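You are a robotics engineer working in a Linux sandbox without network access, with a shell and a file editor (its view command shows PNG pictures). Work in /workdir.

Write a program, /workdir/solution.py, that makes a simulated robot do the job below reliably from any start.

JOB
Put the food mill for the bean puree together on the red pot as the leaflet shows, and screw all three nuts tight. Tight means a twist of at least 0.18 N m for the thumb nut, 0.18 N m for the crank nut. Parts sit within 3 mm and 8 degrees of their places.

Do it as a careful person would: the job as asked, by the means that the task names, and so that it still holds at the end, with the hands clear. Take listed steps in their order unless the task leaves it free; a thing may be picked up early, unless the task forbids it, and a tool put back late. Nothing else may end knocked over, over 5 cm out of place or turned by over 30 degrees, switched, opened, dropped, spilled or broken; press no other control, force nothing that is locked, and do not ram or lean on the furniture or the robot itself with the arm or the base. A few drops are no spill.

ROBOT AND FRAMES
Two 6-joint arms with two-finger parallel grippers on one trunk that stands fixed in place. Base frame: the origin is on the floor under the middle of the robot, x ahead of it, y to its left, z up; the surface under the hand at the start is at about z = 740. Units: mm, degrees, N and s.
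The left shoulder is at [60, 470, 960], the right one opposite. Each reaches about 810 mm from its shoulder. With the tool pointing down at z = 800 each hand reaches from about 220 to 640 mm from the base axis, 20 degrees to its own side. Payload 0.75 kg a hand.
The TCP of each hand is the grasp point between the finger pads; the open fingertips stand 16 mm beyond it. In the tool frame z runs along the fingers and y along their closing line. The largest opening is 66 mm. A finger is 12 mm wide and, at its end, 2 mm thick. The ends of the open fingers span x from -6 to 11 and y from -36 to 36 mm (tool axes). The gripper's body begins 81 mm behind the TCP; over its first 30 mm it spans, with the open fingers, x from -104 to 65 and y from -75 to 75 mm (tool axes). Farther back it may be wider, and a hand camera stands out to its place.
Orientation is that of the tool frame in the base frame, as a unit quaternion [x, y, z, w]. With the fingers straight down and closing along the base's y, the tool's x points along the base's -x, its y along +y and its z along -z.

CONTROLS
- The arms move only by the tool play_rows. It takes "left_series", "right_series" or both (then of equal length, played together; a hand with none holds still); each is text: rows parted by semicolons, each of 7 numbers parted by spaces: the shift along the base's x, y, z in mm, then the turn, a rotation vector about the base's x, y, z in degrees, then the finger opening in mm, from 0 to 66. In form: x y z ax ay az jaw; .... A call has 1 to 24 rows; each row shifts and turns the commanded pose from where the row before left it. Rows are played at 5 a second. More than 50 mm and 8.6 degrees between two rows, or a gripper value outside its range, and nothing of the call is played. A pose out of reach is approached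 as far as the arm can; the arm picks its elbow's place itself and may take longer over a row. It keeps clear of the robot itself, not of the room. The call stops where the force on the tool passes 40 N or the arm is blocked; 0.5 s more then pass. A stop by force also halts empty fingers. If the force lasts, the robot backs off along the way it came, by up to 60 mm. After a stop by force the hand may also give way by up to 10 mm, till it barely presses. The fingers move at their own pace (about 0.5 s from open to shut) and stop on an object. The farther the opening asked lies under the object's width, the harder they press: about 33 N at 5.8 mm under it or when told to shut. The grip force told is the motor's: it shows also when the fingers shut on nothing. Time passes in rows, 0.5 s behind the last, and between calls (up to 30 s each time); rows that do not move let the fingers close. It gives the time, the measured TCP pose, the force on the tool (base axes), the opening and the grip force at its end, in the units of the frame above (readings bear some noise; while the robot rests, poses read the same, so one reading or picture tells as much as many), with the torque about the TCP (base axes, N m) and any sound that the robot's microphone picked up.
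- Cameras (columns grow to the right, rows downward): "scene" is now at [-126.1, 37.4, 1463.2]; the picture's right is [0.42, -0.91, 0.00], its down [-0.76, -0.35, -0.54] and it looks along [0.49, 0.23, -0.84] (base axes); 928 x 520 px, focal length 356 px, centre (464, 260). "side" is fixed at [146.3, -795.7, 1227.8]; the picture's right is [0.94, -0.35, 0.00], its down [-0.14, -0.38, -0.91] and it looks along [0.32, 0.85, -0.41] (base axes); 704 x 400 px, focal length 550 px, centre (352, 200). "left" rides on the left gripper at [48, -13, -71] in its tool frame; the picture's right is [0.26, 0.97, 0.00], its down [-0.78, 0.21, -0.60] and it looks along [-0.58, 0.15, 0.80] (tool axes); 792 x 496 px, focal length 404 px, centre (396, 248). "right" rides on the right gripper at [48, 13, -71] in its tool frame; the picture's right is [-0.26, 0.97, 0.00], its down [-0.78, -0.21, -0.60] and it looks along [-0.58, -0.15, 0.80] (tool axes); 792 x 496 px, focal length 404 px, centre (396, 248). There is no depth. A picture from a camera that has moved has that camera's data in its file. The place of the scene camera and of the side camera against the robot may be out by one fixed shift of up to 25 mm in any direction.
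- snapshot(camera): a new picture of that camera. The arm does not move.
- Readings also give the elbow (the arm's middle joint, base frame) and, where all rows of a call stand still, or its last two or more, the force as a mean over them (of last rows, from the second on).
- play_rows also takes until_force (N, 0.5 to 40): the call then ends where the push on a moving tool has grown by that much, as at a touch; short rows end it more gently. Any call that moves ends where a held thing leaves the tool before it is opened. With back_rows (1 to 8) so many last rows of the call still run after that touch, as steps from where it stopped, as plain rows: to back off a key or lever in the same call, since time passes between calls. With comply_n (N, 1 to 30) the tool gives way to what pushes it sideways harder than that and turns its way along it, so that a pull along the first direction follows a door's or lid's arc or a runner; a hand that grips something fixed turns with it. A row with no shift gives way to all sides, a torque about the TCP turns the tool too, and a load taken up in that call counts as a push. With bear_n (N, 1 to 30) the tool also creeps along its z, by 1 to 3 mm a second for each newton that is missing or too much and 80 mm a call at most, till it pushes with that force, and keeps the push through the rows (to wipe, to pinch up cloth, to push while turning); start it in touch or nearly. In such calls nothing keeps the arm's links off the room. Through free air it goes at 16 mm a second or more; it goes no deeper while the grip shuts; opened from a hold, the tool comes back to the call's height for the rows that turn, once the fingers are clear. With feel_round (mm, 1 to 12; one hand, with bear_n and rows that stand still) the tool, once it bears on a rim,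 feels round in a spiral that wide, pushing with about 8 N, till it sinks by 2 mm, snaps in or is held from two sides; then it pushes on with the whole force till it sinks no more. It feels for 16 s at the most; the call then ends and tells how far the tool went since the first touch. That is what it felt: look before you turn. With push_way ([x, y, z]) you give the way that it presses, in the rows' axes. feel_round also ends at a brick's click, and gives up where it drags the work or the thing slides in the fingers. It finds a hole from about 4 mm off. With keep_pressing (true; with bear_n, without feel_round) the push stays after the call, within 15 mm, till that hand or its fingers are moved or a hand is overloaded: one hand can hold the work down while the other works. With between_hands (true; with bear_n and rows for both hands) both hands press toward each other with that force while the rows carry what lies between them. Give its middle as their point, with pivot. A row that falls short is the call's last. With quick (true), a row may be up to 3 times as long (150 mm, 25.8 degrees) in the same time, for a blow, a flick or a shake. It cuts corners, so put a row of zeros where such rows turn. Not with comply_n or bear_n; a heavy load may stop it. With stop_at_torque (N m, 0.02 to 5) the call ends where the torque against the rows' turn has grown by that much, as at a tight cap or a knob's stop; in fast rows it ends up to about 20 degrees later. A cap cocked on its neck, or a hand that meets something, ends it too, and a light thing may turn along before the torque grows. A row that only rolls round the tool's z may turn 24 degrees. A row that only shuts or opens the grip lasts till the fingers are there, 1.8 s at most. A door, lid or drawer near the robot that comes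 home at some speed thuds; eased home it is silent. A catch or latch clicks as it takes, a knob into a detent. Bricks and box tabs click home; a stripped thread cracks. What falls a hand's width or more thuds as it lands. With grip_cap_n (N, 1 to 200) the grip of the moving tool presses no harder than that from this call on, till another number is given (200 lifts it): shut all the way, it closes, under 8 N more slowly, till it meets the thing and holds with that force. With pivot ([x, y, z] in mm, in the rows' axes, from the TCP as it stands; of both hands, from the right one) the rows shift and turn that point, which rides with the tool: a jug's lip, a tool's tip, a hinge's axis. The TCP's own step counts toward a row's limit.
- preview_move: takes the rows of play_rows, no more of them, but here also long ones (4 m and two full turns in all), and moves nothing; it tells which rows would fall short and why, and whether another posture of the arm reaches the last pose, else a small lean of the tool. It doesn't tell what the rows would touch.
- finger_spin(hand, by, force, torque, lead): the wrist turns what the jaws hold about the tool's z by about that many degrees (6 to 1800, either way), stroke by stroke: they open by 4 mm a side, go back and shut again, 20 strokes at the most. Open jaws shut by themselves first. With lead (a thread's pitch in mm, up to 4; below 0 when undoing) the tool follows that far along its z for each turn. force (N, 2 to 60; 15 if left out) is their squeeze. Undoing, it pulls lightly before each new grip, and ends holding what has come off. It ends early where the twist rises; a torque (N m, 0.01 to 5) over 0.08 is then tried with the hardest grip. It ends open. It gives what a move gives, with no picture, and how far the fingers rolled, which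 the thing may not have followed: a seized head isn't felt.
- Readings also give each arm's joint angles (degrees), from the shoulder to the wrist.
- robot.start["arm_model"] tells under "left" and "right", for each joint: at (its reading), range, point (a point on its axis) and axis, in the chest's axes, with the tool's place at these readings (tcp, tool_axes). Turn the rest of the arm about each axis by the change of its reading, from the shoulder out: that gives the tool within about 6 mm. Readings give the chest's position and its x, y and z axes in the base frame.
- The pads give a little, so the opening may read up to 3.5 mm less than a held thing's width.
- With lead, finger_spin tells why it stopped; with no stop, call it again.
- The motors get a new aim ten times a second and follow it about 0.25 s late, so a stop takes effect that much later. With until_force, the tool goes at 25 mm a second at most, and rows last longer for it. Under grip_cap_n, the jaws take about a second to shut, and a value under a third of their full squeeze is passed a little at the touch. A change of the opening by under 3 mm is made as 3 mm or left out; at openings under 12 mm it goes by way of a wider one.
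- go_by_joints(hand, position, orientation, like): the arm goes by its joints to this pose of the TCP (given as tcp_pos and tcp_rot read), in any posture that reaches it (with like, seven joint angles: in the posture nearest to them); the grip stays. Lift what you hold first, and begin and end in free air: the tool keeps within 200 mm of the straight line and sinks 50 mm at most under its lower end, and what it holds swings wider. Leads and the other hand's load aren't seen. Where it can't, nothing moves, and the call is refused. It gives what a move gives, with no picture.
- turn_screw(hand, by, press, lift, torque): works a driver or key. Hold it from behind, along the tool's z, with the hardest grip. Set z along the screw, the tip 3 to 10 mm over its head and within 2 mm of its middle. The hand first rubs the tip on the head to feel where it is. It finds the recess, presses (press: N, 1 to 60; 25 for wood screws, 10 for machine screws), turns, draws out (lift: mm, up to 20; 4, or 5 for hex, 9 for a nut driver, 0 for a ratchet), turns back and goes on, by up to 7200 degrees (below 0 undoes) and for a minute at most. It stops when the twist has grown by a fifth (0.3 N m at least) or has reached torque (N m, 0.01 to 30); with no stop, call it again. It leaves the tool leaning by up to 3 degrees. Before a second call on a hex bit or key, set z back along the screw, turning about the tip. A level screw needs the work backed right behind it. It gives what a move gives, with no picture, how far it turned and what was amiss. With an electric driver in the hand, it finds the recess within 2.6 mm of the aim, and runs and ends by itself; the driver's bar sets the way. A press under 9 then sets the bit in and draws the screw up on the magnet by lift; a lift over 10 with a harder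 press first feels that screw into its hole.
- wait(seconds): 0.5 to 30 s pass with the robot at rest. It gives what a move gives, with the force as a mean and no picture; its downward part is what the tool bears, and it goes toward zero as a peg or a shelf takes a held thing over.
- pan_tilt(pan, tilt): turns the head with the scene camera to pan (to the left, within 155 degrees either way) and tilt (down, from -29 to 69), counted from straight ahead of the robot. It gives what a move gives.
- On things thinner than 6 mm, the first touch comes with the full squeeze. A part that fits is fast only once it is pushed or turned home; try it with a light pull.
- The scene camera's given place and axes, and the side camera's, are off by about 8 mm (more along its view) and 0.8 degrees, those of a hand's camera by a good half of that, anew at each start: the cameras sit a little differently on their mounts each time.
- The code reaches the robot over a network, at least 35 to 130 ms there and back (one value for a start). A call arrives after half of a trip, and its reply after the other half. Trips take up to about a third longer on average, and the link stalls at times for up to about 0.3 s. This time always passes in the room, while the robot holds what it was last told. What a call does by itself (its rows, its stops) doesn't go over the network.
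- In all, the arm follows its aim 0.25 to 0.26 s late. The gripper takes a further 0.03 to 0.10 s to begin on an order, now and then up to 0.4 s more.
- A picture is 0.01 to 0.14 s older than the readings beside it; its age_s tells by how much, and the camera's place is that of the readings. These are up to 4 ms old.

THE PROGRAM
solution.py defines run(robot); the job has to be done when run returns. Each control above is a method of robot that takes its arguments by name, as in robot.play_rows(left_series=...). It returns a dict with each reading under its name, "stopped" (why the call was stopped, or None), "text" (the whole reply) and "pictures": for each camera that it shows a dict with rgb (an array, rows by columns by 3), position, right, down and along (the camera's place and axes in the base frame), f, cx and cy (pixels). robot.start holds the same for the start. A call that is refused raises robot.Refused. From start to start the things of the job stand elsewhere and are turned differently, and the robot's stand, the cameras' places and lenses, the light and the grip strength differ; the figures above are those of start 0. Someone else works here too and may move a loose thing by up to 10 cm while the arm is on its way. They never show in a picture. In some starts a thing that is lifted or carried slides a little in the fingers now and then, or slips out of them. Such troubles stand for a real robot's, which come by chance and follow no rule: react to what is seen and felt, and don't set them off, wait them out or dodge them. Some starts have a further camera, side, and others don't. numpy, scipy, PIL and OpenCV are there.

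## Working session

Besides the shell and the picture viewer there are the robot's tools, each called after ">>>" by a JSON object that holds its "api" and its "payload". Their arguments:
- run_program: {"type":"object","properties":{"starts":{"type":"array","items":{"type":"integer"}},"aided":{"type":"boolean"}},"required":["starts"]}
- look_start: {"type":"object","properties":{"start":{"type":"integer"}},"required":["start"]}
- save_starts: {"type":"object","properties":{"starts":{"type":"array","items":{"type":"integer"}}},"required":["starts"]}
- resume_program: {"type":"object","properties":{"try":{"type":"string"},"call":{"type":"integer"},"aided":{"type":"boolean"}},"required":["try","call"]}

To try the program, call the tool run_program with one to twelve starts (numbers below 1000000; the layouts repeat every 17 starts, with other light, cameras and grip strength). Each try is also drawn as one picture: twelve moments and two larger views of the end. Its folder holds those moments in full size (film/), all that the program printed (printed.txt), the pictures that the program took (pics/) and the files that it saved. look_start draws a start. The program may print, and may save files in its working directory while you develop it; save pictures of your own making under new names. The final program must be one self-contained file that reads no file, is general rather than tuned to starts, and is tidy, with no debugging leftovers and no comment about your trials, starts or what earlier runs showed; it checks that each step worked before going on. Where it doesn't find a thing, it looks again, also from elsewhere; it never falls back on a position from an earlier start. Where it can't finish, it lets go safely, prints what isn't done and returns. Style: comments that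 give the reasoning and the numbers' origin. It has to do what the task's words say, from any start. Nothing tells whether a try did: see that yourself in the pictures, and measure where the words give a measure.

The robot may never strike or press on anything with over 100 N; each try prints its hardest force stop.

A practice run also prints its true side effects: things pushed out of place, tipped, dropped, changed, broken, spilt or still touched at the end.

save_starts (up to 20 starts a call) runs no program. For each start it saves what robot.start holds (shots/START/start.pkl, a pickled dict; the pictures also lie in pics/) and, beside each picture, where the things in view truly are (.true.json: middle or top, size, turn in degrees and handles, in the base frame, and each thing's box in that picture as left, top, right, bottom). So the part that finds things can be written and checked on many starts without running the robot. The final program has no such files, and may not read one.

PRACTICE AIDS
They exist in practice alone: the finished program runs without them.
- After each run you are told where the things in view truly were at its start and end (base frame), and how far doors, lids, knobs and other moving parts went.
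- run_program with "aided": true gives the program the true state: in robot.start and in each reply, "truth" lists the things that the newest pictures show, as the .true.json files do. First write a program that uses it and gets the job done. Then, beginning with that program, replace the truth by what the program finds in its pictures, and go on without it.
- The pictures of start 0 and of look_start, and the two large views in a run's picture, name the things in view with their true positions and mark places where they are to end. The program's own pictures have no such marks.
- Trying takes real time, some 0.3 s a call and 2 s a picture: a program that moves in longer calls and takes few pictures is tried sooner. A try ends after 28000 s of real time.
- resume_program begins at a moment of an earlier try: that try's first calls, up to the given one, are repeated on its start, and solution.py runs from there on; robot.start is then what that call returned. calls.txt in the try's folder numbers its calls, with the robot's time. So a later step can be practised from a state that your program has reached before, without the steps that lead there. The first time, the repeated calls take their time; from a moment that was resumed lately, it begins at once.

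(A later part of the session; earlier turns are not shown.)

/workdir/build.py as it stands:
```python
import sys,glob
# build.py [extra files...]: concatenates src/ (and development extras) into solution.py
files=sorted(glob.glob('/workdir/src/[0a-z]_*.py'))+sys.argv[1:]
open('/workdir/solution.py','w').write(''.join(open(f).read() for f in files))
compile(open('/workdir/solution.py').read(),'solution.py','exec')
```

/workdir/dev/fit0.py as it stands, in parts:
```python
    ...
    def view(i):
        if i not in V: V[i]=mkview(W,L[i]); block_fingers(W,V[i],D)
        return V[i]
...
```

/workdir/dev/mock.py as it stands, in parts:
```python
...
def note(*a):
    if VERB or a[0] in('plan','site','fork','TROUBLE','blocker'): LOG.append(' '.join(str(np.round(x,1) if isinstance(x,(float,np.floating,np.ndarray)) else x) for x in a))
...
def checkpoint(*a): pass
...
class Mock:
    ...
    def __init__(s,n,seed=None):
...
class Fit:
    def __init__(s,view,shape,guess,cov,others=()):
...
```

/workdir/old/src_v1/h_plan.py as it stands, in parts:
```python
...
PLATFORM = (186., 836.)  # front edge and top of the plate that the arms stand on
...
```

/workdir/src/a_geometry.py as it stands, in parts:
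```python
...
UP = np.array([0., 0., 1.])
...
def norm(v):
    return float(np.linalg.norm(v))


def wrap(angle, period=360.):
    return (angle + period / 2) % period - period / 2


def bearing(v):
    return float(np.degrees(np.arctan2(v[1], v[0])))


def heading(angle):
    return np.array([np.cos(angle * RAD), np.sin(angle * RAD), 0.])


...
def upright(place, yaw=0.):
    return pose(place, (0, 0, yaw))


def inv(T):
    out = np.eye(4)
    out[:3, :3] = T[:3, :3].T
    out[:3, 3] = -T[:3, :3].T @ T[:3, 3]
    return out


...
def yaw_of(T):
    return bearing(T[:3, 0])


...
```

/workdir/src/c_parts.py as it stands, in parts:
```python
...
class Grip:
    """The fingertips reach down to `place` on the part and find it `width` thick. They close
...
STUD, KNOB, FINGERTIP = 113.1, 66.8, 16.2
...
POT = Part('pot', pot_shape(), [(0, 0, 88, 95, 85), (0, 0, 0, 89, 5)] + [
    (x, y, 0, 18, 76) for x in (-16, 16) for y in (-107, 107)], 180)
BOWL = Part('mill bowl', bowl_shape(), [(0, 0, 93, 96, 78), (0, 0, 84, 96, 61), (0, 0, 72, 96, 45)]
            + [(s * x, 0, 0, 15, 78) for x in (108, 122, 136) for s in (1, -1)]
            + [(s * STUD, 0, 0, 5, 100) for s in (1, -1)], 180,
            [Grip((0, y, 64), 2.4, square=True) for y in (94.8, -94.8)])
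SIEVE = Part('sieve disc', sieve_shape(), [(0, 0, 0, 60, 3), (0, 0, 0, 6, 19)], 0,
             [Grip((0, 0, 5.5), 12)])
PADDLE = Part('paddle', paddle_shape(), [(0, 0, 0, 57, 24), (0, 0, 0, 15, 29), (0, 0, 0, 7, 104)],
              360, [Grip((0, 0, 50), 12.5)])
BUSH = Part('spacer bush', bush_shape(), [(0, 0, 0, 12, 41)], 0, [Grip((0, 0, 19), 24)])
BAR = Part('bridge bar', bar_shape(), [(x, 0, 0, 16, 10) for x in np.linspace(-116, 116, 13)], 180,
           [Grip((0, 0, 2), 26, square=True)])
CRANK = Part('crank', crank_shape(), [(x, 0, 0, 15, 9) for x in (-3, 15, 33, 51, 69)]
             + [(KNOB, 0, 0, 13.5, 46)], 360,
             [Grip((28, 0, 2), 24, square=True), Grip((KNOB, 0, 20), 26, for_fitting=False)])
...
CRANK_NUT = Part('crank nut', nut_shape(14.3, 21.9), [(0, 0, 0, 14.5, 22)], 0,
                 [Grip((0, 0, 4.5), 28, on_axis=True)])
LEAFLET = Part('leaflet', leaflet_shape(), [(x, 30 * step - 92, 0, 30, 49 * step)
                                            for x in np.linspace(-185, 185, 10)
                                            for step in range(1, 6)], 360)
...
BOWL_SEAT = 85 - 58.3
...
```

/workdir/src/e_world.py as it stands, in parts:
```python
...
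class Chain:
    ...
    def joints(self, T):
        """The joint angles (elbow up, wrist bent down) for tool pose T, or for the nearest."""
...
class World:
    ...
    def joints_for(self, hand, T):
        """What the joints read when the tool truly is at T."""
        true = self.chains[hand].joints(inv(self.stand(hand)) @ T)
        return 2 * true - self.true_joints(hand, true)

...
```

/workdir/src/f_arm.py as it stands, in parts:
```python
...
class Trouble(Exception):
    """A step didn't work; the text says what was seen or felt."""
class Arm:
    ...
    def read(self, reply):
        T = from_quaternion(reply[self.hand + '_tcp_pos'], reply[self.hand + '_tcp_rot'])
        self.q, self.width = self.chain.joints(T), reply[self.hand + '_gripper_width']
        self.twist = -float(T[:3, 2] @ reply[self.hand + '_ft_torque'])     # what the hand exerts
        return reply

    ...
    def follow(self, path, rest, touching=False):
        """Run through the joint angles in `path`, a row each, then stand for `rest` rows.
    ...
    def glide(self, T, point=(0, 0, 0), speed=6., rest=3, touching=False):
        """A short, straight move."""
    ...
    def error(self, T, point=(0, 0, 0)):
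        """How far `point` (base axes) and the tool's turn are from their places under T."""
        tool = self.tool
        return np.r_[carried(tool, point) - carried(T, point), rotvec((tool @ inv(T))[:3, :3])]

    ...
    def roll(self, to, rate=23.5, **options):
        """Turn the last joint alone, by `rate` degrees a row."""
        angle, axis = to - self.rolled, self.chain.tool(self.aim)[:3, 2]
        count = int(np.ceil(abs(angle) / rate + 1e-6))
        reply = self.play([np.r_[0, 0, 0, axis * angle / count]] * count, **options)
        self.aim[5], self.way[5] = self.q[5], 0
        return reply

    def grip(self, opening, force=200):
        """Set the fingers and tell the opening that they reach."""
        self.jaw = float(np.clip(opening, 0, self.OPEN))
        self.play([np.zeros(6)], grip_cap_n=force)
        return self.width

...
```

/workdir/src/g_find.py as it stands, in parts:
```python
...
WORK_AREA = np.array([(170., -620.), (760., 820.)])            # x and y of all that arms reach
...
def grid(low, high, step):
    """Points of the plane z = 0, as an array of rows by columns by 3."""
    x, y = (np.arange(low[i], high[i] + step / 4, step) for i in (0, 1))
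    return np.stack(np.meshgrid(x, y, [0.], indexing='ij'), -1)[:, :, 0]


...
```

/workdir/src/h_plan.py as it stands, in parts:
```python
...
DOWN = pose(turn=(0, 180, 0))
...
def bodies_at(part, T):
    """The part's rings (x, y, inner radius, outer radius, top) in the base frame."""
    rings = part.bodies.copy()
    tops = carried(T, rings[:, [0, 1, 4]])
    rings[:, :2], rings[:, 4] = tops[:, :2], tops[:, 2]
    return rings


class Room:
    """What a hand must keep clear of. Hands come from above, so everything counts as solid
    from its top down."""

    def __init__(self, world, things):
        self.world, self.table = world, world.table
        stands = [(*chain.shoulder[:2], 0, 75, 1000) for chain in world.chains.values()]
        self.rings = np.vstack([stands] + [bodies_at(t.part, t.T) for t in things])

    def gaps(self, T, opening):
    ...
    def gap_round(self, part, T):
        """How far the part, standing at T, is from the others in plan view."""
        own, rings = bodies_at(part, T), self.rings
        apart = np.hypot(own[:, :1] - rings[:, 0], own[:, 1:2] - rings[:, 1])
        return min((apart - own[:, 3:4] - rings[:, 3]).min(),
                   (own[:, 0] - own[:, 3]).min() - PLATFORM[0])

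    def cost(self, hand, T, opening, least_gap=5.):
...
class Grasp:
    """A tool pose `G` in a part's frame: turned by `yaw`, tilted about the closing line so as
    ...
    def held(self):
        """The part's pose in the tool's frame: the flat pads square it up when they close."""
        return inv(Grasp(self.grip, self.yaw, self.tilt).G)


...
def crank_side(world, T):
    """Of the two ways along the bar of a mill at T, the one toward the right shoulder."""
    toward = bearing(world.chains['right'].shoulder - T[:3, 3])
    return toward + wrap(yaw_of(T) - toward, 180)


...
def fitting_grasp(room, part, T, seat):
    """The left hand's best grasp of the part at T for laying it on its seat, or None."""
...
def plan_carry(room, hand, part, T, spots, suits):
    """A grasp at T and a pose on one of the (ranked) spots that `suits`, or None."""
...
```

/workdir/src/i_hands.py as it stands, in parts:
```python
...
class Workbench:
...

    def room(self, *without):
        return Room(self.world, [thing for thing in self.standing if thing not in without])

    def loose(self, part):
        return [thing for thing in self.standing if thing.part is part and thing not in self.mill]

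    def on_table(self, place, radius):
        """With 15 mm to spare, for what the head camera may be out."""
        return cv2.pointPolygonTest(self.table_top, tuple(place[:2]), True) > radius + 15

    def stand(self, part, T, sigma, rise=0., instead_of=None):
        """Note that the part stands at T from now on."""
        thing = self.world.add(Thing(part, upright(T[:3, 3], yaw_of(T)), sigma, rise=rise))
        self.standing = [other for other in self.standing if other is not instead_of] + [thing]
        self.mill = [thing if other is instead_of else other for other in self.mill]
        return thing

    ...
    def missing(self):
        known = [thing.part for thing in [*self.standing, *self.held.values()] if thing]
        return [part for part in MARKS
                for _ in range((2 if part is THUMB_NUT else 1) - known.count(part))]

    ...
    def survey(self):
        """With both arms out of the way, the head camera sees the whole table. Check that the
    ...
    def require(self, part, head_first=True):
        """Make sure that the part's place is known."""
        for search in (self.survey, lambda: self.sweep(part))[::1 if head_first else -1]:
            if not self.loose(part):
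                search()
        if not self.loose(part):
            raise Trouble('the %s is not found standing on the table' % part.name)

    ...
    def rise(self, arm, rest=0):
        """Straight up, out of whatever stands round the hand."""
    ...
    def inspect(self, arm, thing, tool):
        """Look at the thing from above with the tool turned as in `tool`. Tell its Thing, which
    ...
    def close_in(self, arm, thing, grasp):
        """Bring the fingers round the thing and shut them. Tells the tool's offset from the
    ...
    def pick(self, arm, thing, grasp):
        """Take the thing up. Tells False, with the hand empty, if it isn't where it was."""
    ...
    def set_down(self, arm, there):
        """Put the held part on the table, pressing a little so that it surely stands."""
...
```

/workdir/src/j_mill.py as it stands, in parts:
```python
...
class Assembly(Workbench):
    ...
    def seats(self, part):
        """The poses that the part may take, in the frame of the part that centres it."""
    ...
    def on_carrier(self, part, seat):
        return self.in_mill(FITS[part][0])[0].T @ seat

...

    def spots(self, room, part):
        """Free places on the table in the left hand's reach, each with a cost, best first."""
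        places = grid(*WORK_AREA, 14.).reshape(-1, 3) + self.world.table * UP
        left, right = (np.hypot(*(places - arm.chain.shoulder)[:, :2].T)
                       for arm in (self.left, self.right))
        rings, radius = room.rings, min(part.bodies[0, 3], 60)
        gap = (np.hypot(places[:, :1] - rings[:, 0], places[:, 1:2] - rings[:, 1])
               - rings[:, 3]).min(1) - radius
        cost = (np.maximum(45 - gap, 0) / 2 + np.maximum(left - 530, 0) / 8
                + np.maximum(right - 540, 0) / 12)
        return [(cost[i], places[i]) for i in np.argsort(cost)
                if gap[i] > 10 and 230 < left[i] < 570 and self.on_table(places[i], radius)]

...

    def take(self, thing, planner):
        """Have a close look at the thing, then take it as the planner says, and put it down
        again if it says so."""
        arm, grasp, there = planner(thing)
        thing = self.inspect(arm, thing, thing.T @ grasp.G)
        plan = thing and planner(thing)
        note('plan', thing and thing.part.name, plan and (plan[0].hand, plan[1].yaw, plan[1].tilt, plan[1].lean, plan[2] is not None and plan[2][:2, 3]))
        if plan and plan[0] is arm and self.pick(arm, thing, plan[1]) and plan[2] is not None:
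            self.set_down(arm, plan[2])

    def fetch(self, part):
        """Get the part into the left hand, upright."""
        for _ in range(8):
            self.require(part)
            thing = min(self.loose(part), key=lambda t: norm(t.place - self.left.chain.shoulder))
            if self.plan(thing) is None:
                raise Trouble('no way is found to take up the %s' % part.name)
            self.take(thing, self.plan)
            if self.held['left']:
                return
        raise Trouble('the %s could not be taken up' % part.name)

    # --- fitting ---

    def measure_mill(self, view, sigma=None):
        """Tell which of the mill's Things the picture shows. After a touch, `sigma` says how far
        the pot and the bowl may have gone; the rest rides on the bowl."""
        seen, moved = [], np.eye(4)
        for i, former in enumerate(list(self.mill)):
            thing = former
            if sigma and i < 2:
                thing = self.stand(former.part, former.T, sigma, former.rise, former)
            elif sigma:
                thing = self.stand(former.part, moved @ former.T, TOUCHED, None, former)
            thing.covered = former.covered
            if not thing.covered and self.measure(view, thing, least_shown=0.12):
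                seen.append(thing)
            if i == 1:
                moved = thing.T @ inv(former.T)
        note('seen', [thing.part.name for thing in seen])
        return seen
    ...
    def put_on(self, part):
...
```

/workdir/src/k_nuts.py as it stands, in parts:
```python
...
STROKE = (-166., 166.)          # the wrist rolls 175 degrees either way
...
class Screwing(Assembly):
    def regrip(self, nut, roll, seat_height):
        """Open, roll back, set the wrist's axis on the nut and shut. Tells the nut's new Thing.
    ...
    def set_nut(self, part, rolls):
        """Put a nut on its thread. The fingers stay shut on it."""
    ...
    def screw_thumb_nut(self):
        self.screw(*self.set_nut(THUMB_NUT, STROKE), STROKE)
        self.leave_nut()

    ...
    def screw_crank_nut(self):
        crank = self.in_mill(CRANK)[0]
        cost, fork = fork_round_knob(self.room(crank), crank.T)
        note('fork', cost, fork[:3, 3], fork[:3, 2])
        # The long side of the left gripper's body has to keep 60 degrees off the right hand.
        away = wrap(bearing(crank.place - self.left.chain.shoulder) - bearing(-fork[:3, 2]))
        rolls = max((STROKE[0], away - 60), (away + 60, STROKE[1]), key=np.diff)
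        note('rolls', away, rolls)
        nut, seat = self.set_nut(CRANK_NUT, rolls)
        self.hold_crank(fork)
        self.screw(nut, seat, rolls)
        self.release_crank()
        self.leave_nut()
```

```bash
cd /workdir && python - <<'E'
p='/workdir/src/h_plan.py'; s=open(p).read()
s=s.replace('''    def __init__(self, world, things):
        self.world, self.table = world, world.table
        stands = [(*chain.shoulder[:2], 0, 75, 1000) for chain in world.chains.values()]
        self.rings = np.vstack([stands] + [bodies_at(t.part, t.T) for t in things])
''','''    def __init__(self, world, things, reserved=()):
        """`reserved` are further rings that have to stay free."""
        self.world = world
        stands = [(*chain.shoulder[:2], 0, 75, 1000) for chain in world.chains.values()]
        self.rings = np.vstack([stands, *reserved] + [bodies_at(t.part, t.T) for t in things])
''')
s=s.replace('''        own, rings = bodies_at(part, T), self.rings
        apart = np.hypot(own[:, :1] - rings[:, 0], own[:, 1:2] - rings[:, 1])
        return min((apart - own[:, 3:4] - rings[:, 3]).min(),
                   (own[:, 0] - own[:, 3]).min() - PLATFORM[0])
''','''        own = bodies_at(part, T)
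        return min(gap_between(own, self.rings), (own[:, 0] - own[:, 3]).min() - PLATFORM[0])
''')
s=s.replace('''class Room:''','''def gap_between(these, those):
    """The least distance between two sets of rings in plan view."""
    apart = np.hypot(these[:, :1] - those[:, 0], these[:, 1:2] - those[:, 1])
    return float((apart - these[:, 3:4] - those[:, 3]).min())


class Room:''')
open(p,'w').write(s)

p='/workdir/src/j_mill.py'; s=open(p).read()
old=s[s.index('    def spots(self, room, part):'):s.index('    def take(self, thing, planner):')]
new='''    def spots(self, room, thing, arm):
        """Free places on the table that both this arm and the left one reach, each with a cost,
        best first. The left arm keeps off the strip that the right one needs for handing over."""
        places = grid(*WORK_AREA, 14.).reshape(-1, 3) + self.world.table * UP
        left, right, way = (np.hypot(*(places - point)[:, :2].T) for point in (
            self.left.chain.shoulder, self.right.chain.shoulder, thing.place))
        rings, radius = room.rings, 60 if thing.part in (SIEVE, PADDLE) else 15
        gap = (np.hypot(places[:, :1] - rings[:, 0], places[:, 1:2] - rings[:, 1])
               - rings[:, 3]).min(1) - radius
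        cost = np.maximum(50 - gap, 0) / 2 + np.maximum(left - 530, 0) / 8
        if arm is self.right:
            cost += np.maximum(right - 540, 0) / 12 + np.where(right > 730, np.inf, 0)
        else:
            cost += np.maximum(800 - right, 0) / 12 + np.maximum(280 - left, 0) / 4 + way / 80
        return [(cost[i], places[i]) for i in np.argsort(cost)
                if gap[i] > 10 and 200 < left[i] < 570 and cost[i] < np.inf
                and self.on_table([(*places[i, :2], 0, radius, 0)])]

    def plan_move(self, thing, room, room_then, seat=None):
        """The arm, the grasp and the new pose for putting the thing where, in `room_then`, the
        left hand can take it upright. None if there is no way."""
        def suits(there):
            return (self.on_table(bodies_at(thing.part, there))
                    and room_then.gap_round(thing.part, there) > 10
                    and fitting_grasp(room_then, thing.part, there, seat))

        for arm in (self.left, self.right):
            carry = plan_carry(room, arm.hand, thing.part, thing.T,
                               self.spots(room_then, thing, arm), suits)
            if carry:
                return arm, *carry
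        return None

    def plan(self, thing, *without):
        """The same for a part that is due: if it can go straight to its seat, the pose is None."""
        part, room = thing.part, self.room(thing, *without)
        seat = self.on_carrier(part, self.seats(part))
        grasp = fitting_grasp(room, part, thing.T, seat)
        return (self.left, grasp, None) if grasp else self.plan_move(thing, room, room, seat)

'''
s=s.replace(old,new)
old=s[s.index('    def take(self, thing, planner):'):s.index('    # --- fitting ---')]
new='''    def take(self, thing, planner):
        """Have a close look at the thing, then take it as the planner says, and put it down
        again if it says so."""
        plan = planner(thing)
        if plan is None:
            raise Trouble('no way is found to take up the %s' % thing.part.name)
        arm = plan[0]
        thing = self.inspect(arm, thing, thing.T @ plan[1].G)
        plan = thing and planner(thing)
        note('plan', thing and thing.part.name, plan and (plan[0].hand, plan[1].yaw, plan[1].tilt, plan[1].lean, plan[2] is not None and plan[2][:2, 3].round()))
        if plan and plan[0] is arm and self.pick(arm, thing, plan[1]) and plan[2] is not None:
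            self.set_down(arm, plan[2])

    def clear_away(self, thing, reserved):
        """Put the thing somewhere off the reserved rings."""
        note('blocker', thing.part.name)
        self.take(thing, lambda thing: self.plan_move(thing, self.room(thing),
                                                      self.room(thing, reserved=reserved)))

    def fetch(self, part):
        """Get the part into the left hand, upright."""
        for _ in range(8):
            self.require(part)
            things = sorted(self.loose(part), key=lambda t: norm(t.place - self.left.chain.shoulder))
            if self.plan(things[0]):
                self.take(things[0], self.plan)
            else:
                self.make_room(things[0])
            if self.held['left']:
                return
        raise Trouble('the %s could not be taken up' % part.name)

    def make_room(self, thing):
        """Move the one loose part that is in the way of taking or handing over the thing."""
        for other in self.standing:
            plan = (other is not thing and other in self.loose(other.part) and other.part.grips
                    and self.plan(thing, other))
            if plan:
                places = [thing.place] + ([] if plan[2] is None else [plan[2][:3, 3]])
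                return self.clear_away(other, [(x, y, 0, 110, 0) for x, y, _ in places])
        raise Trouble('no way is found to take up the %s' % thing.part.name)

'''
s=s.replace(old,new)
open(p,'w').write(s)

p='/workdir/src/i_hands.py'; s=open(p).read()
s=s.replace('''    def room(self, *without):
        return Room(self.world, [thing for thing in self.standing if thing not in without])
''','''    def room(self, *without, reserved=()):
        return Room(self.world, [thing for thing in self.standing if thing not in without], reserved)
''')
old=s[s.index('    def on_table('):s.index('    def stand(self')]
s=s.replace(old,'''    def on_table(self, rings):
        """Whether they stand on it, with 15 mm to spare for what the head camera may be out."""
        return all(cv2.pointPolygonTest(self.table_top, (x, y), True) > min(radius, 70) + 15
                   for x, y, _, radius, _ in rings)

''')
open(p,'w').write(s)

p='/workdir/src/c_parts.py'; s=open(p).read()
s=s.replace('''for y in (-107, 107)], 180)''','''for y in (-107, 107)], 180)
POT_RIM = Grip((0, 92.3, 60), 6, square=True)''')
open(p,'w').write(s)
E
cat > src/l_pot.py <<'E'


# ----------------------------------------------------------------------------------------
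# Drawing the pot to where the hands can work on it. It is too heavy to lift, so it slides.
# ----------------------------------------------------------------------------------------

def work_cost(world, T, spare):
    """How awkward a mill at T is to work on. The left hand must stand upright over both studs,
    and the right one must reach the knob from the crank's side. `spare` mm are left in hand."""
    left, right = (world.chains[hand].shoulder for hand in ('left', 'right'))
    along = crank_side(world, T)
    stud = max(norm((T[:3, 3] + side * STUD * heading(along) - left)[:2]) for side in (1, -1))
    to_right = right - T[:3, 3] - KNOB * heading(along)
    knob, aside = norm(to_right[:2]), abs(wrap(bearing(to_right) - along))
    if stud > 562 - spare or knob > 748 - spare or aside > 55 - spare / 2:
        return np.inf
    return max(stud - 530, 0) / 6 + max(knob - 710, 0) / 8


def slide(A, B, count):
    """Poses on the way from A to B: the middle goes straight while the yaw turns evenly."""
    return [upright(A[:3, 3] + share * (B - A)[:3, 3],
                    yaw_of(A) + share * wrap(yaw_of(B) - yaw_of(A)))
            for share in np.linspace(0, 1, count + 1)[1:]]


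class PotMoving(Screwing):
    def in_the_way(self, pot, site):
        """The rings that the pot sweeps on its way to the site and that the mill takes there,
        and each other thing's distance from them. Parts need room for the fingers, too."""
        swept = np.vstack([bodies_at(POT, T) for T in slide(pot.T, site, 4)])
        mill = bodies_at(BOWL, site) + (0, 0, 0, 8, BOWL_SEAT)
        gaps = {}
        for thing in self.standing:
            if thing is not pot:
                rings = bodies_at(thing.part, thing.T)
                gaps[thing] = gap_between(rings, swept if thing.part is BOWL else np.r_[swept, mill])
        return np.r_[swept, mill], gaps

    def best_site(self, pot):
        """Where the pot had best stand: near, little turned, and with little to clear away."""
        sites = []
        for place in grid((280, 0), (620, 400), 12.).reshape(-1, 3) + self.world.table * UP:
            for turn in range(-75, 76, 15):
                T = upright(place, yaw_of(pot.T) + turn)
                cost = work_cost(self.world, T, 12) + norm(place - pot.place) / 30 + abs(turn) / 5
                if cost < np.inf and self.on_table([(*place[:2], 0, 84, 0)]):
                    sites.append((cost, T))
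        best, least = None, np.inf
        for cost, T in sorted(sites, key=lambda site: site[0]):
            if cost < least:
                cost += sum((np.inf if thing.part is LEAFLET else 7) if gap < 14 else
                            max(40 - gap, 0) / 13 for thing, gap in self.in_the_way(pot, T)[1].items())
            if cost < least and self.rim_grasp(pot, T, Room(self.world, [])):
                best, least = T, cost
        if best is None:
            raise Trouble('no place is found where both hands reach the pot')
        return best

    def rim_grasp(self, pot, site, room):
        """The pot trails the fingers, so they take the rim on the side that leads. The handles
        are at 0 and 180 degrees."""
        best, least = None, np.inf
        for around in (*range(30, 151, 15), *range(210, 331, 15)):
            for yaw in (0, 180):
                grasp = Grasp(POT_RIM, yaw)
                grasp.G = upright((0, 0, 0), around) @ grasp.G
                astray = wrap(bearing((site - pot.T)[:3, 3]) - yaw_of(pot.T) - around - 90)
                cost = abs(astray) / 3 + sum(room.cost('left', T @ grasp.G, POT_RIM.opening)
                                             for T in (pot.T, *slide(pot.T, site, 2)))
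                rolls = [self.left.chain.joints(T @ grasp.G)[5] for T in (pot.T, site)]
                if cost < least and abs(rolls[1] - rolls[0]) < 150:
                    best, least = grasp, cost
        return best

    def drag(self, pot, site):
        arm, grasp = self.left, self.rim_grasp(pot, site, self.room(pot))
        if grasp is None:
            raise Trouble('no way is found to take hold of the pot')
        if self.close_in(arm, pot, grasp) is not None:
            G = inv(pot.T) @ arm.tool
            count = int(max(norm((site - pot.T)[:3, 3]) / 5, abs(yaw_of(inv(pot.T) @ site)))) + 1
            arm.follow([self.world.joints_for('left', T @ G) for T in slide(pot.T, site, count)],
                       2, touching=True)
            note('dragged', arm.error(site @ G))
            arm.glide(site @ G, touching=True)  # the soft arm trails by about 10 mm
            note('dragged', arm.error(site @ G))
            arm.aim = arm.aim
            self.stand(POT, arm.tool @ inv(G), (8, 8, .2, .1, .1, 8), instead_of=pot)
            arm.follow([arm.q], 1)              # let the pull go before the fingers do
            arm.grip(POT_RIM.opening + 6)
        self.rise(arm)
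        arm.jaw = arm.OPEN

    def place_pot(self):
        """Have the pot stand where the mill can be built on it."""
        arm = self.left
        for _ in range(12):
            self.require(POT)
            pot = self.loose(POT)[0]
            facing = upright((0, 0, 0), bearing(pot.place - arm.chain.shoulder)) @ DOWN
            pot = self.inspect(arm, pot, facing)
            if pot is None:
                continue
            note('site', 'pot at', pot.place[:2], yaw_of(pot.T))
            site = pot.T if work_cost(self.world, pot.T, 0) < np.inf else self.best_site(pot)
            reserved, gaps = self.in_the_way(pot, site)
            nearest = min(gaps, key=gaps.get)
            note('site', site[:2, 3], yaw_of(site), nearest.part.name, gaps[nearest])
            if site is pot.T:
                self.mill = [pot]
                return
            if gaps[nearest] < 14:
                self.clear_away(nearest, reserved + (0, 0, 0, 15, 0))
            else:
                self.drag(pot, site)
        raise Trouble('the pot could not be brought within reach')
E
cat > dev/t2.py <<'E'

def main(robot):
    job=PotMoving(robot)
    job.survey()
    note('missing',[p.name for p in job.missing()])
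    job.place_pot(); checkpoint(job,'pot')
    for part in (BOWL,SIEVE,PADDLE,BUSH,BAR):
        job.put_on(part); checkpoint(job,part.name.split()[-1])
    job.screw_thumb_nut(); checkpoint(job,'t1')
    job.screw_thumb_nut(); checkpoint(job,'t2')
    job.put_on(CRANK); checkpoint(job,'crank')
    job.screw_crank_nut()
E
(Q=1 T=dev/t2.py python dev/mock.py 0 1 2 3 4 5 6 7 8 > /tmp/m1.txt 2>&1 &  Q=1 T=dev/t2.py python dev/mock.py 9 10 11 12 13 14 15 16 > /tmp/m2.txt 2>&1; wait); cat /tmp/m1.txt /tmp/m2.txt | cut -c1-150 | grep -v '\^\^\|^  File\|^    [sj]'
```

```text
=== 0 calls 172 rows 1075 pics 51 cpu 9
site pot at [450. 134.] -87.0
site [412. 192.] -87.0 thumb nut 17.4
site pot at [412. 192.] -87.0
site [412. 192.] -87.0 thumb nut 21.3
blocker paddle
Traceback (most recent call last):
Trouble: no way is found to take up the bridge bar

=== 1 calls 398 rows 2575 pics 109 cpu 42
site pot at [386. 275.] -92.0
site [364. 240.] -92.0 paddle -56.5
blocker paddle
site pot at [386. 275.] -92.0
site [364. 240.] -92.0 crank 39.3
site pot at [364. 240.] -92.0
site [364. 240.] -92.0 crank 39.3
Traceback (most recent call last):
Trouble: no way is found to take up the crank

=== 2 calls 92 rows 607 pics 26 cpu 8
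site pot at [491.  64.] -89.0
site [364. 156.] -89.0 crank -86.8
blocker crank
site pot at [491.  64.] -89.0
site [364. 156.] -89.0 bridge bar -71.6
blocker bridge bar
site pot at [490.8  64.2] -89.0
site [364. 156.] -89.0 mill bowl 48.6
site pot at [364. 156.] -89.0
site [364. 156.] -89.0 thumb nut 49.8
Traceback (most recent call last):
Trouble: no way is found to take up the sieve disc

=== 3 calls 560 rows 3559 pics 146 cpu 31
site pot at [519. 189.] -84.0
site [472. 192.] -114.0 crank 18.0
site pot at [472. 192.] -114.0
site [472. 192.] -114.0 crank 18.0
fork 20.5 [443.  123.6 891.2] [ 0.2  0.9 -0.3]
   !! hands close 7.4 (call 482)
=== 4 calls 71 rows 469 pics 20 cpu 4
site pot at [555. 130.] -87.0
site [376. 168.] -87.0 crank -114.2
blocker crank
site pot at [555. 130.] -87.0
site [376. 168.] -87.0 bridge bar 43.4
site pot at [376. 168.] -87.0
site [376. 168.] -87.0 bridge bar 43.4
Traceback (most recent call last):
Trouble: no way is found to take up the sieve disc

=== 5 calls 91 rows 593 pics 25 cpu 10
site pot at [516.   2.] -108.0
site [412. 156.] -108.0 bridge bar -64.9
blocker bridge bar
site pot at [516.   2.] -108.0
site [412. 156.] -108.0 crank 47.9
site pot at [412. 156.] -108.0
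site [412. 156.] -108.0 crank 47.9
Traceback (most recent call last):
Trouble: no way is found to take up the sieve disc

=== 6 calls 576 rows 3725 pics 150 cpu 49
site pot at [540. 115.] 0.0
site [460. 144.] 45.0 bridge bar 17.4
site pot at [460. 144.] 45.0
site [460. 144.] 45.0 bridge bar 17.4
   !! left hand near bridge bar 2.6 (call 449)
fork 17.6 [407.4  91.4 891.2] [ 0.7  0.7 -0.3]
   !! hands close 3.5 (call 504)
=== 7 calls 48 rows 296 pics 14 cpu 4
site pot at [422.  83.] -88.0
site [388. 132.] -103.0 bridge bar 22.4
site pot at [388. 132.] -103.0
site [388. 132.] -103.0 bridge bar 22.4
Traceback (most recent call last):
Trouble: no way is found to take up the sieve disc

=== 8 calls 71 rows 468 pics 20 cpu 7
site pot at [591. 230.] -87.0
site [388. 228.] -102.0 bridge bar -92.3
blocker bridge bar
site pot at [591. 230.] -87.0
site [388. 228.] -102.0 bridge bar 37.6
site pot at [388. 228.] -102.0
site [388. 228.] -102.0 bridge bar 37.6
Traceback (most recent call last):
Trouble: no way is found to take up the sieve disc

=== 9 calls 522 rows 3241 pics 137 cpu 25
site pot at [457. 260.] -81.0
site [424. 228.] -81.0 crank 19.8
site pot at [424. 228.] -81.0
site [424. 228.] -81.0 crank 19.8
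blocker crank
fork 23.3 [435.  154.4 891.2] [-0.1  0.9 -0.3]
   !! hands close 6.5 (call 440)
=== 10 calls 565 rows 3560 pics 147 cpu 47
site pot at [474. 146.] -88.0
site [424. 204.] -88.0 bridge bar 21.0
site pot at [424. 204.] -88.0
site [424. 204.] -88.0 bridge bar 21.0
blocker crank nut
   !! left hand near bridge bar 2.6 (call 447)
fork 18.5 [426.6 129.7 891.2] [-0.   0.9 -0.3]
   !! hands close 3.5 (call 483)
=== 11 calls 559 rows 3550 pics 146 cpu 33
site pot at [551. 195.] -86.0
site [484. 204.] -116.0 thumb nut 18.8
site pot at [484. 204.] -116.0
site [484. 204.] -116.0 thumb nut 18.8
blocker thumb nut
fork 22.6 [453.2 136.4 891.2] [ 0.2  0.9 -0.3]
   !! hands close 5.8 (call 484)
=== 12 calls 429 rows 2747 pics 117 cpu 43
site pot at [532. 190.] -88.0
site [472. 216.] -118.0 thumb nut 16.2
site pot at [472. 216.] -118.0
site [472. 216.] -118.0 thumb nut 16.2
blocker thumb nut
   !! left hand near bridge bar 2.6 (call 422)
fork 23.3 [438.9 149.6 891.2] [ 0.2  0.9 -0.3]
Traceback (most recent call last):
Trouble: no way is found to take up the crank nut

=== 13 calls 537 rows 3446 pics 141 cpu 24
site pot at [538. 220.] -88.0
site [484. 204.] -103.0 thumb nut 18.4
site pot at [484. 204.] -103.0
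site [484. 204.] -103.0 thumb nut 18.4
fork 18.7 [467.3 131.6 891.2] [ 0.2  0.9 -0.3]
   !! hands close 3.5 (call 460)
=== 14 calls 542 rows 3359 pics 144 cpu 41
site pot at [517. 263.] -84.0
site [436. 216.] -84.0 thumb nut -11.2
blocker thumb nut
site pot at [517. 263.] -84.0
site [436. 216.] -84.0 crank 20.4
site pot at [436. 216.] -84.0
site [436. 216.] -84.0 crank 20.4
fork 21.6 [443.8 142.  891.2] [-0.1  0.9 -0.3]
   !! hands close 3.5 (call 454)
=== 15 calls 72 rows 470 pics 20 cpu 6
site pot at [525.  84.] -83.0
site [400. 132.] -113.0 crank -30.0
blocker crank
site pot at [525.  84.] -83.0
site [400. 132.] -113.0 bridge bar 22.6
site pot at [400. 132.] -113.0
site [400. 132.] -113.0 bridge bar 22.6
Traceback (most recent call last):
Trouble: no way is found to take up the sieve disc

=== 16 calls 148 rows 1013 pics 44 cpu 11
site pot at [430. 199.] 88.0
site [430. 199.] 88.0 spacer bush -5.2
blocker thumb nut
Traceback (most recent call last):
Trouble: no way is found to take up the spacer bush
```

```bash
cd /workdir && sed -i 's/has to keep 60 degrees off/has to keep 72 degrees off/; s/away - 60), (away + 60/away - 72), (away + 72/' src/k_nuts.py && cat > dev/t2.py <<'E'

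def main(robot):
    job=PotMoving(robot)
    job.survey()
    note('missing',[p.name for p in job.missing()])
    pot=job.loose(POT)[0]; free=norm(pot.place[:2]-(457,260))<35
    if free: job.mill=[job.inspect(job.left,pot,upright((0,0,0),bearing(pot.place-job.left.chain.shoulder))@DOWN)]
    else: job.place_pot()
    checkpoint(job,'pot')
    for part in (BOWL,SIEVE,PADDLE,BUSH,BAR):
        job.put_on(part); checkpoint(job,part.name.split()[-1])
    job.screw_thumb_nut(); checkpoint(job,'t1')
    job.screw_thumb_nut(); checkpoint(job,'t2')
    job.put_on(CRANK); checkpoint(job,'crank')
    if not free: return job.screw_crank_nut()
    nut,seat=job.set_nut(CRANK_NUT,STROKE); checkpoint(job,'cnut',(nut,seat))
    job.drags=[]; h=job.on_carrier(CRANK_NUT,seat)[2,3]
    for i in range(4):
        job.left.roll(90,11,stop_at_torque=.11); note('stroke',job.left.twist); nut=job.regrip(nut,0,h)
E
Q=1 T=dev/t2.py python dev/mock.py 9 13 | cut -c1-150; python build.py dev/hooks.py dev/t2.py
```

```text
=== 9 calls 416 rows 2644 pics 116 cpu 17
   !! left hand near bridge bar 2.6 (call 368)
=== 13 calls 542 rows 3446 pics 142 cpu 25
site pot at [538. 220.] -88.0
site [484. 204.] -103.0 thumb nut 18.4
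site pot at [484. 204.] -103.0
site [484. 204.] -103.0 thumb nut 18.4
fork 18.7 [467.3 131.6 891.2] [ 0.2  0.9 -0.3]
   !! hands close 8.2 (call 462)
```

>>> {"api": "run_program", "payload": {"starts": [9,13,3,10], "aided": true}}

```text
start 9: the program crashed; ended at 126 s after 37 calls; force stops 0; side effects: none; picture: runs/019_start9/film.png
truly, at the start (base frame, mm): enamel pot middle [457.0, 260.0, 782.0], turned -81.0 degrees; mill bowl middle [479.0, 578.0, 790.0], turned -96.0 degrees; sieve disc middle [463.0, -131.0, 749.0], turned -153.0 degrees; mill paddle middle [263.0, -229.0, 792.0], turned -138.0 degrees; spacer bush middle [597.0, -37.0, 761.0], turned 63.0 degrees; bridge bar middle [271.0, 548.0, 745.0], turned 100.0 degrees; crank middle [395.0, 58.0, 763.0], turned 146.0 degrees; thumb nut middle [278.0, 72.0, 749.0], turned -92.0 degrees; thumb nut middle [289.0, 8.0, 749.0], turned 93.0 degrees; crank nut middle [279.0, -60.0, 751.0], turned -77.0 degrees; leaflet middle [732.0, 331.0, 873.0], turned -87.0 degrees
truly, at the end (base frame, mm): enamel pot middle [457.0, 260.0, 782.0], turned -81.0 degrees; mill bowl middle [479.0, 578.0, 790.0], turned -96.0 degrees; sieve disc middle [463.0, -131.0, 749.0], turned -153.0 degrees; mill paddle middle [263.0, -229.0, 792.0], turned -138.0 degrees; spacer bush middle [597.0, -37.0, 761.0], turned 63.0 degrees; bridge bar middle [271.0, 548.0, 745.0], turned 100.0 degrees; crank middle [395.0, 58.0, 763.0], turned 146.0 degrees; thumb nut middle [278.0, 72.0, 749.0], turned -92.0 degrees; thumb nut middle [289.0, 8.0, 749.0], turned 93.0 degrees; crank nut middle [279.0, -60.0, 751.0], turned -77.0 degrees; pan rack middle [330.0, -704.0, 796.0], turned -90.0 degrees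; rice pan middle [312.0, -514.0, 761.0], turned -90.0 degrees; leaflet middle [732.0, 331.0, 873.0], turned -87.0 degrees; bean pan middle [510.0, -498.0, 761.0], turned -90.0 degrees; small inner pot middle [560.0, -704.0, 810.0], turned -90.0 degrees
Traceback (most recent call last):
  File "solution.py", line 2157, in run
    try: (globals().get('main') or _run)(robot)
         ~~~~~~~~~~~~~~~~~~~~~~~~~~~~~~~^^^^^^^
  File "solution.py", line 2169, in main
    job.put_on(part); checkpoint(job,part.name.split()[-1])
    ~~~~~~~~~~^^^^^^
  File "solution.py", line 1846, in put_on
    self.fetch(part)
    ~~~~~~~~~~^^^^^^
  File "solution.py", line 1739, in fetch
    raise Trouble('the %s could not be taken up' % part.name)
<run_path>.Trouble: the mill bowl could not be taken up

start 13: the program crashed; ended at 271 s after 101 calls; force stops 0; side effects: none; picture: runs/019_start13/film.png
truly, at the start (base frame, mm): enamel pot middle [538.0, 220.0, 782.0], turned -88.0 degrees; mill bowl middle [569.0, 507.0, 790.0], turned 92.0 degrees; sieve disc middle [578.0, -158.0, 749.0], turned -115.0 degrees; mill paddle middle [571.0, 17.0, 792.0], turned 47.0 degrees; spacer bush middle [327.0, -48.0, 761.0], turned 63.0 degrees; bridge bar middle [340.0, 543.0, 745.0], turned -99.0 degrees; crank middle [336.0, 101.0, 763.0], turned 168.0 degrees; thumb nut middle [353.0, 168.0, 749.0], turned 105.0 degrees; thumb nut middle [343.0, -212.0, 749.0], turned -142.0 degrees; crank nut middle [442.0, -157.0, 751.0], turned 138.0 degrees
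truly, at the end (base frame, mm): enamel pot middle [488.0, 209.0, 782.0], turned -104.0 degrees; mill bowl middle [569.0, 507.0, 790.0], turned 92.0 degrees; sieve disc middle [578.0, -158.0, 749.0], turned -115.0 degrees; mill paddle middle [571.0, 17.0, 792.0], turned 47.0 degrees; spacer bush middle [327.0, -48.0, 761.0], turned 63.0 degrees; bridge bar middle [340.0, 543.0, 745.0], turned -99.0 degrees; crank middle [336.0, 101.0, 763.0], turned 168.0 degrees; thumb nut middle [353.0, 168.0, 749.0], turned 105.0 degrees; thumb nut middle [343.0, -212.0, 749.0], turned -142.0 degrees; crank nut middle [442.0, -157.0, 751.0], turned 138.0 degrees; pan rack middle [430.0, -704.0, 796.0], turned -90.0 degrees; rice pan middle [412.0, -514.0, 761.0], turned -90.0 degrees; bean pan middle [610.0, -498.0, 761.0], turned -90.0 degrees
Traceback (most recent call last):
  File "solution.py", line 2157, in run
    try: (globals().get('main') or _run)(robot)
         ~~~~~~~~~~~~~~~~~~~~~~~~~~~~~~~^^^^^^^
  File "solution.py", line 2169, in main
    job.put_on(part); checkpoint(job,part.name.split()[-1])
    ~~~~~~~~~~^^^^^^
  File "solution.py", line 1846, in put_on
    self.fetch(part)
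    ~~~~~~~~~~^^^^^^
  File "solution.py", line 1739, in fetch
    raise Trouble('the %s could not be taken up' % part.name)
<run_path>.Trouble: the mill bowl could not be taken up

start 3: the program crashed; ended at 213 s after 68 calls; force stops 0; side effects: none; picture: runs/019_start3/film.png
truly, at the start (base frame, mm): enamel pot middle [519.0, 189.0, 782.0], turned -84.0 degrees; mill bowl middle [535.0, 492.0, 790.0], turned 85.0 degrees; sieve disc middle [594.0, -218.0, 749.0], turned 172.0 degrees; mill paddle middle [561.0, -39.0, 792.0], turned -124.0 degrees; spacer bush middle [351.0, -222.0, 761.0], turned 14.0 degrees; bridge bar middle [333.0, 455.0, 745.0], turned 89.0 degrees; crank middle [312.0, 162.0, 763.0], turned -108.0 degrees; thumb nut middle [368.0, -73.0, 749.0], turned 4.0 degrees; thumb nut middle [425.0, -224.0, 749.0], turned -80.0 degrees; crank nut middle [449.0, -60.0, 751.0], turned 164.0 degrees
truly, at the end (base frame, mm): enamel pot middle [483.0, 206.0, 782.0], turned -115.0 degrees; mill bowl middle [535.0, 492.0, 790.0], turned 85.0 degrees; sieve disc middle [594.0, -218.0, 749.0], turned 172.0 degrees; mill paddle middle [561.0, -39.0, 792.0], turned -124.0 degrees; spacer bush middle [351.0, -222.0, 761.0], turned 14.0 degrees; bridge bar middle [333.0, 455.0, 745.0], turned 89.0 degrees; crank middle [312.0, 162.0, 763.0], turned -108.0 degrees; thumb nut middle [368.0, -73.0, 749.0], turned 4.0 degrees; thumb nut middle [425.0, -224.0, 749.0], turned -80.0 degrees; crank nut middle [449.0, -60.0, 751.0], turned 164.0 degrees; rice pan middle [362.0, -564.0, 761.0], turned -90.0 degrees; pan rack middle [380.0, -754.0, 796.0], turned -90.0 degrees; bean pan middle [560.0, -548.0, 761.0], turned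 -90.0 degrees; small inner pot middle [610.0, -754.0, 810.0], turned -90.0 degrees
Traceback (most recent call last):
  File "solution.py", line 2157, in run
    try: (globals().get('main') or _run)(robot)
         ~~~~~~~~~~~~~~~~~~~~~~~~~~~~~~~^^^^^^^
  File "solution.py", line 2169, in main
    job.put_on(part); checkpoint(job,part.name.split()[-1])
    ~~~~~~~~~~^^^^^^
  File "solution.py", line 1846, in put_on
    self.fetch(part)
    ~~~~~~~~~~^^^^^^
  File "solution.py", line 1739, in fetch
    raise Trouble('the %s could not be taken up' % part.name)
<run_path>.Trouble: the mill bowl could not be taken up

start 10: the program crashed; ended at 189 s after 53 calls; force stops 0; side effects: none; picture: runs/019_start10/film.png
truly, at the start (base frame, mm): enamel pot middle [474.0, 146.0, 782.0], turned -88.0 degrees; mill bowl middle [527.0, 467.0, 790.0], turned 77.0 degrees; sieve disc middle [505.0, -246.0, 749.0], turned 89.0 degrees; mill paddle middle [589.0, -96.0, 792.0], turned 115.0 degrees; spacer bush middle [283.0, 29.0, 761.0], turned 75.0 degrees; bridge bar middle [327.0, 400.0, 745.0], turned 81.0 degrees; crank middle [353.0, -163.0, 763.0], turned -138.0 degrees; thumb nut middle [432.0, -79.0, 749.0], turned -121.0 degrees; thumb nut middle [402.0, -334.0, 749.0], turned -9.0 degrees; crank nut middle [404.0, -25.0, 751.0], turned -151.0 degrees
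truly, at the end (base frame, mm): enamel pot middle [426.0, 193.0, 782.0], turned -83.0 degrees; mill bowl middle [527.0, 467.0, 790.0], turned 77.0 degrees; sieve disc middle [505.0, -246.0, 749.0], turned 89.0 degrees; mill paddle middle [589.0, -96.0, 792.0], turned 115.0 degrees; spacer bush middle [283.0, 29.0, 761.0], turned 75.0 degrees; bridge bar middle [327.0, 400.0, 745.0], turned 81.0 degrees; crank middle [353.0, -163.0, 763.0], turned -138.0 degrees; thumb nut middle [432.0, -79.0, 749.0], turned -121.0 degrees; thumb nut middle [402.0, -334.0, 749.0], turned -9.0 degrees; crank nut middle [404.0, -25.0, 751.0], turned -151.0 degrees; rice pan middle [362.0, -614.0, 761.0], turned -90.0 degrees; pan rack middle [380.0, -804.0, 796.0], turned -90.0 degrees; bean pan middle [560.0, -598.0, 761.0], turned -90.0 degrees; small inner pot middle [610.0, -804.0, 810.0], turned -90.0 degrees
Traceback (most recent call last):
  File "solution.py", line 2157, in run
    try: (globals().get('main') or _run)(robot)
         ~~~~~~~~~~~~~~~~~~~~~~~~~~~~~~~^^^^^^^
  File "solution.py", line 2169, in main
    job.put_on(part); checkpoint(job,part.name.split()[-1])
    ~~~~~~~~~~^^^^^^
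  File "solution.py", line 1846, in put_on
    self.fetch(part)
    ~~~~~~~~~~^^^^^^
  File "solution.py", line 1739, in fetch
    raise Trouble('the %s could not be taken up' % part.name)
<run_path>.Trouble: the mill bowl could not be taken up
```

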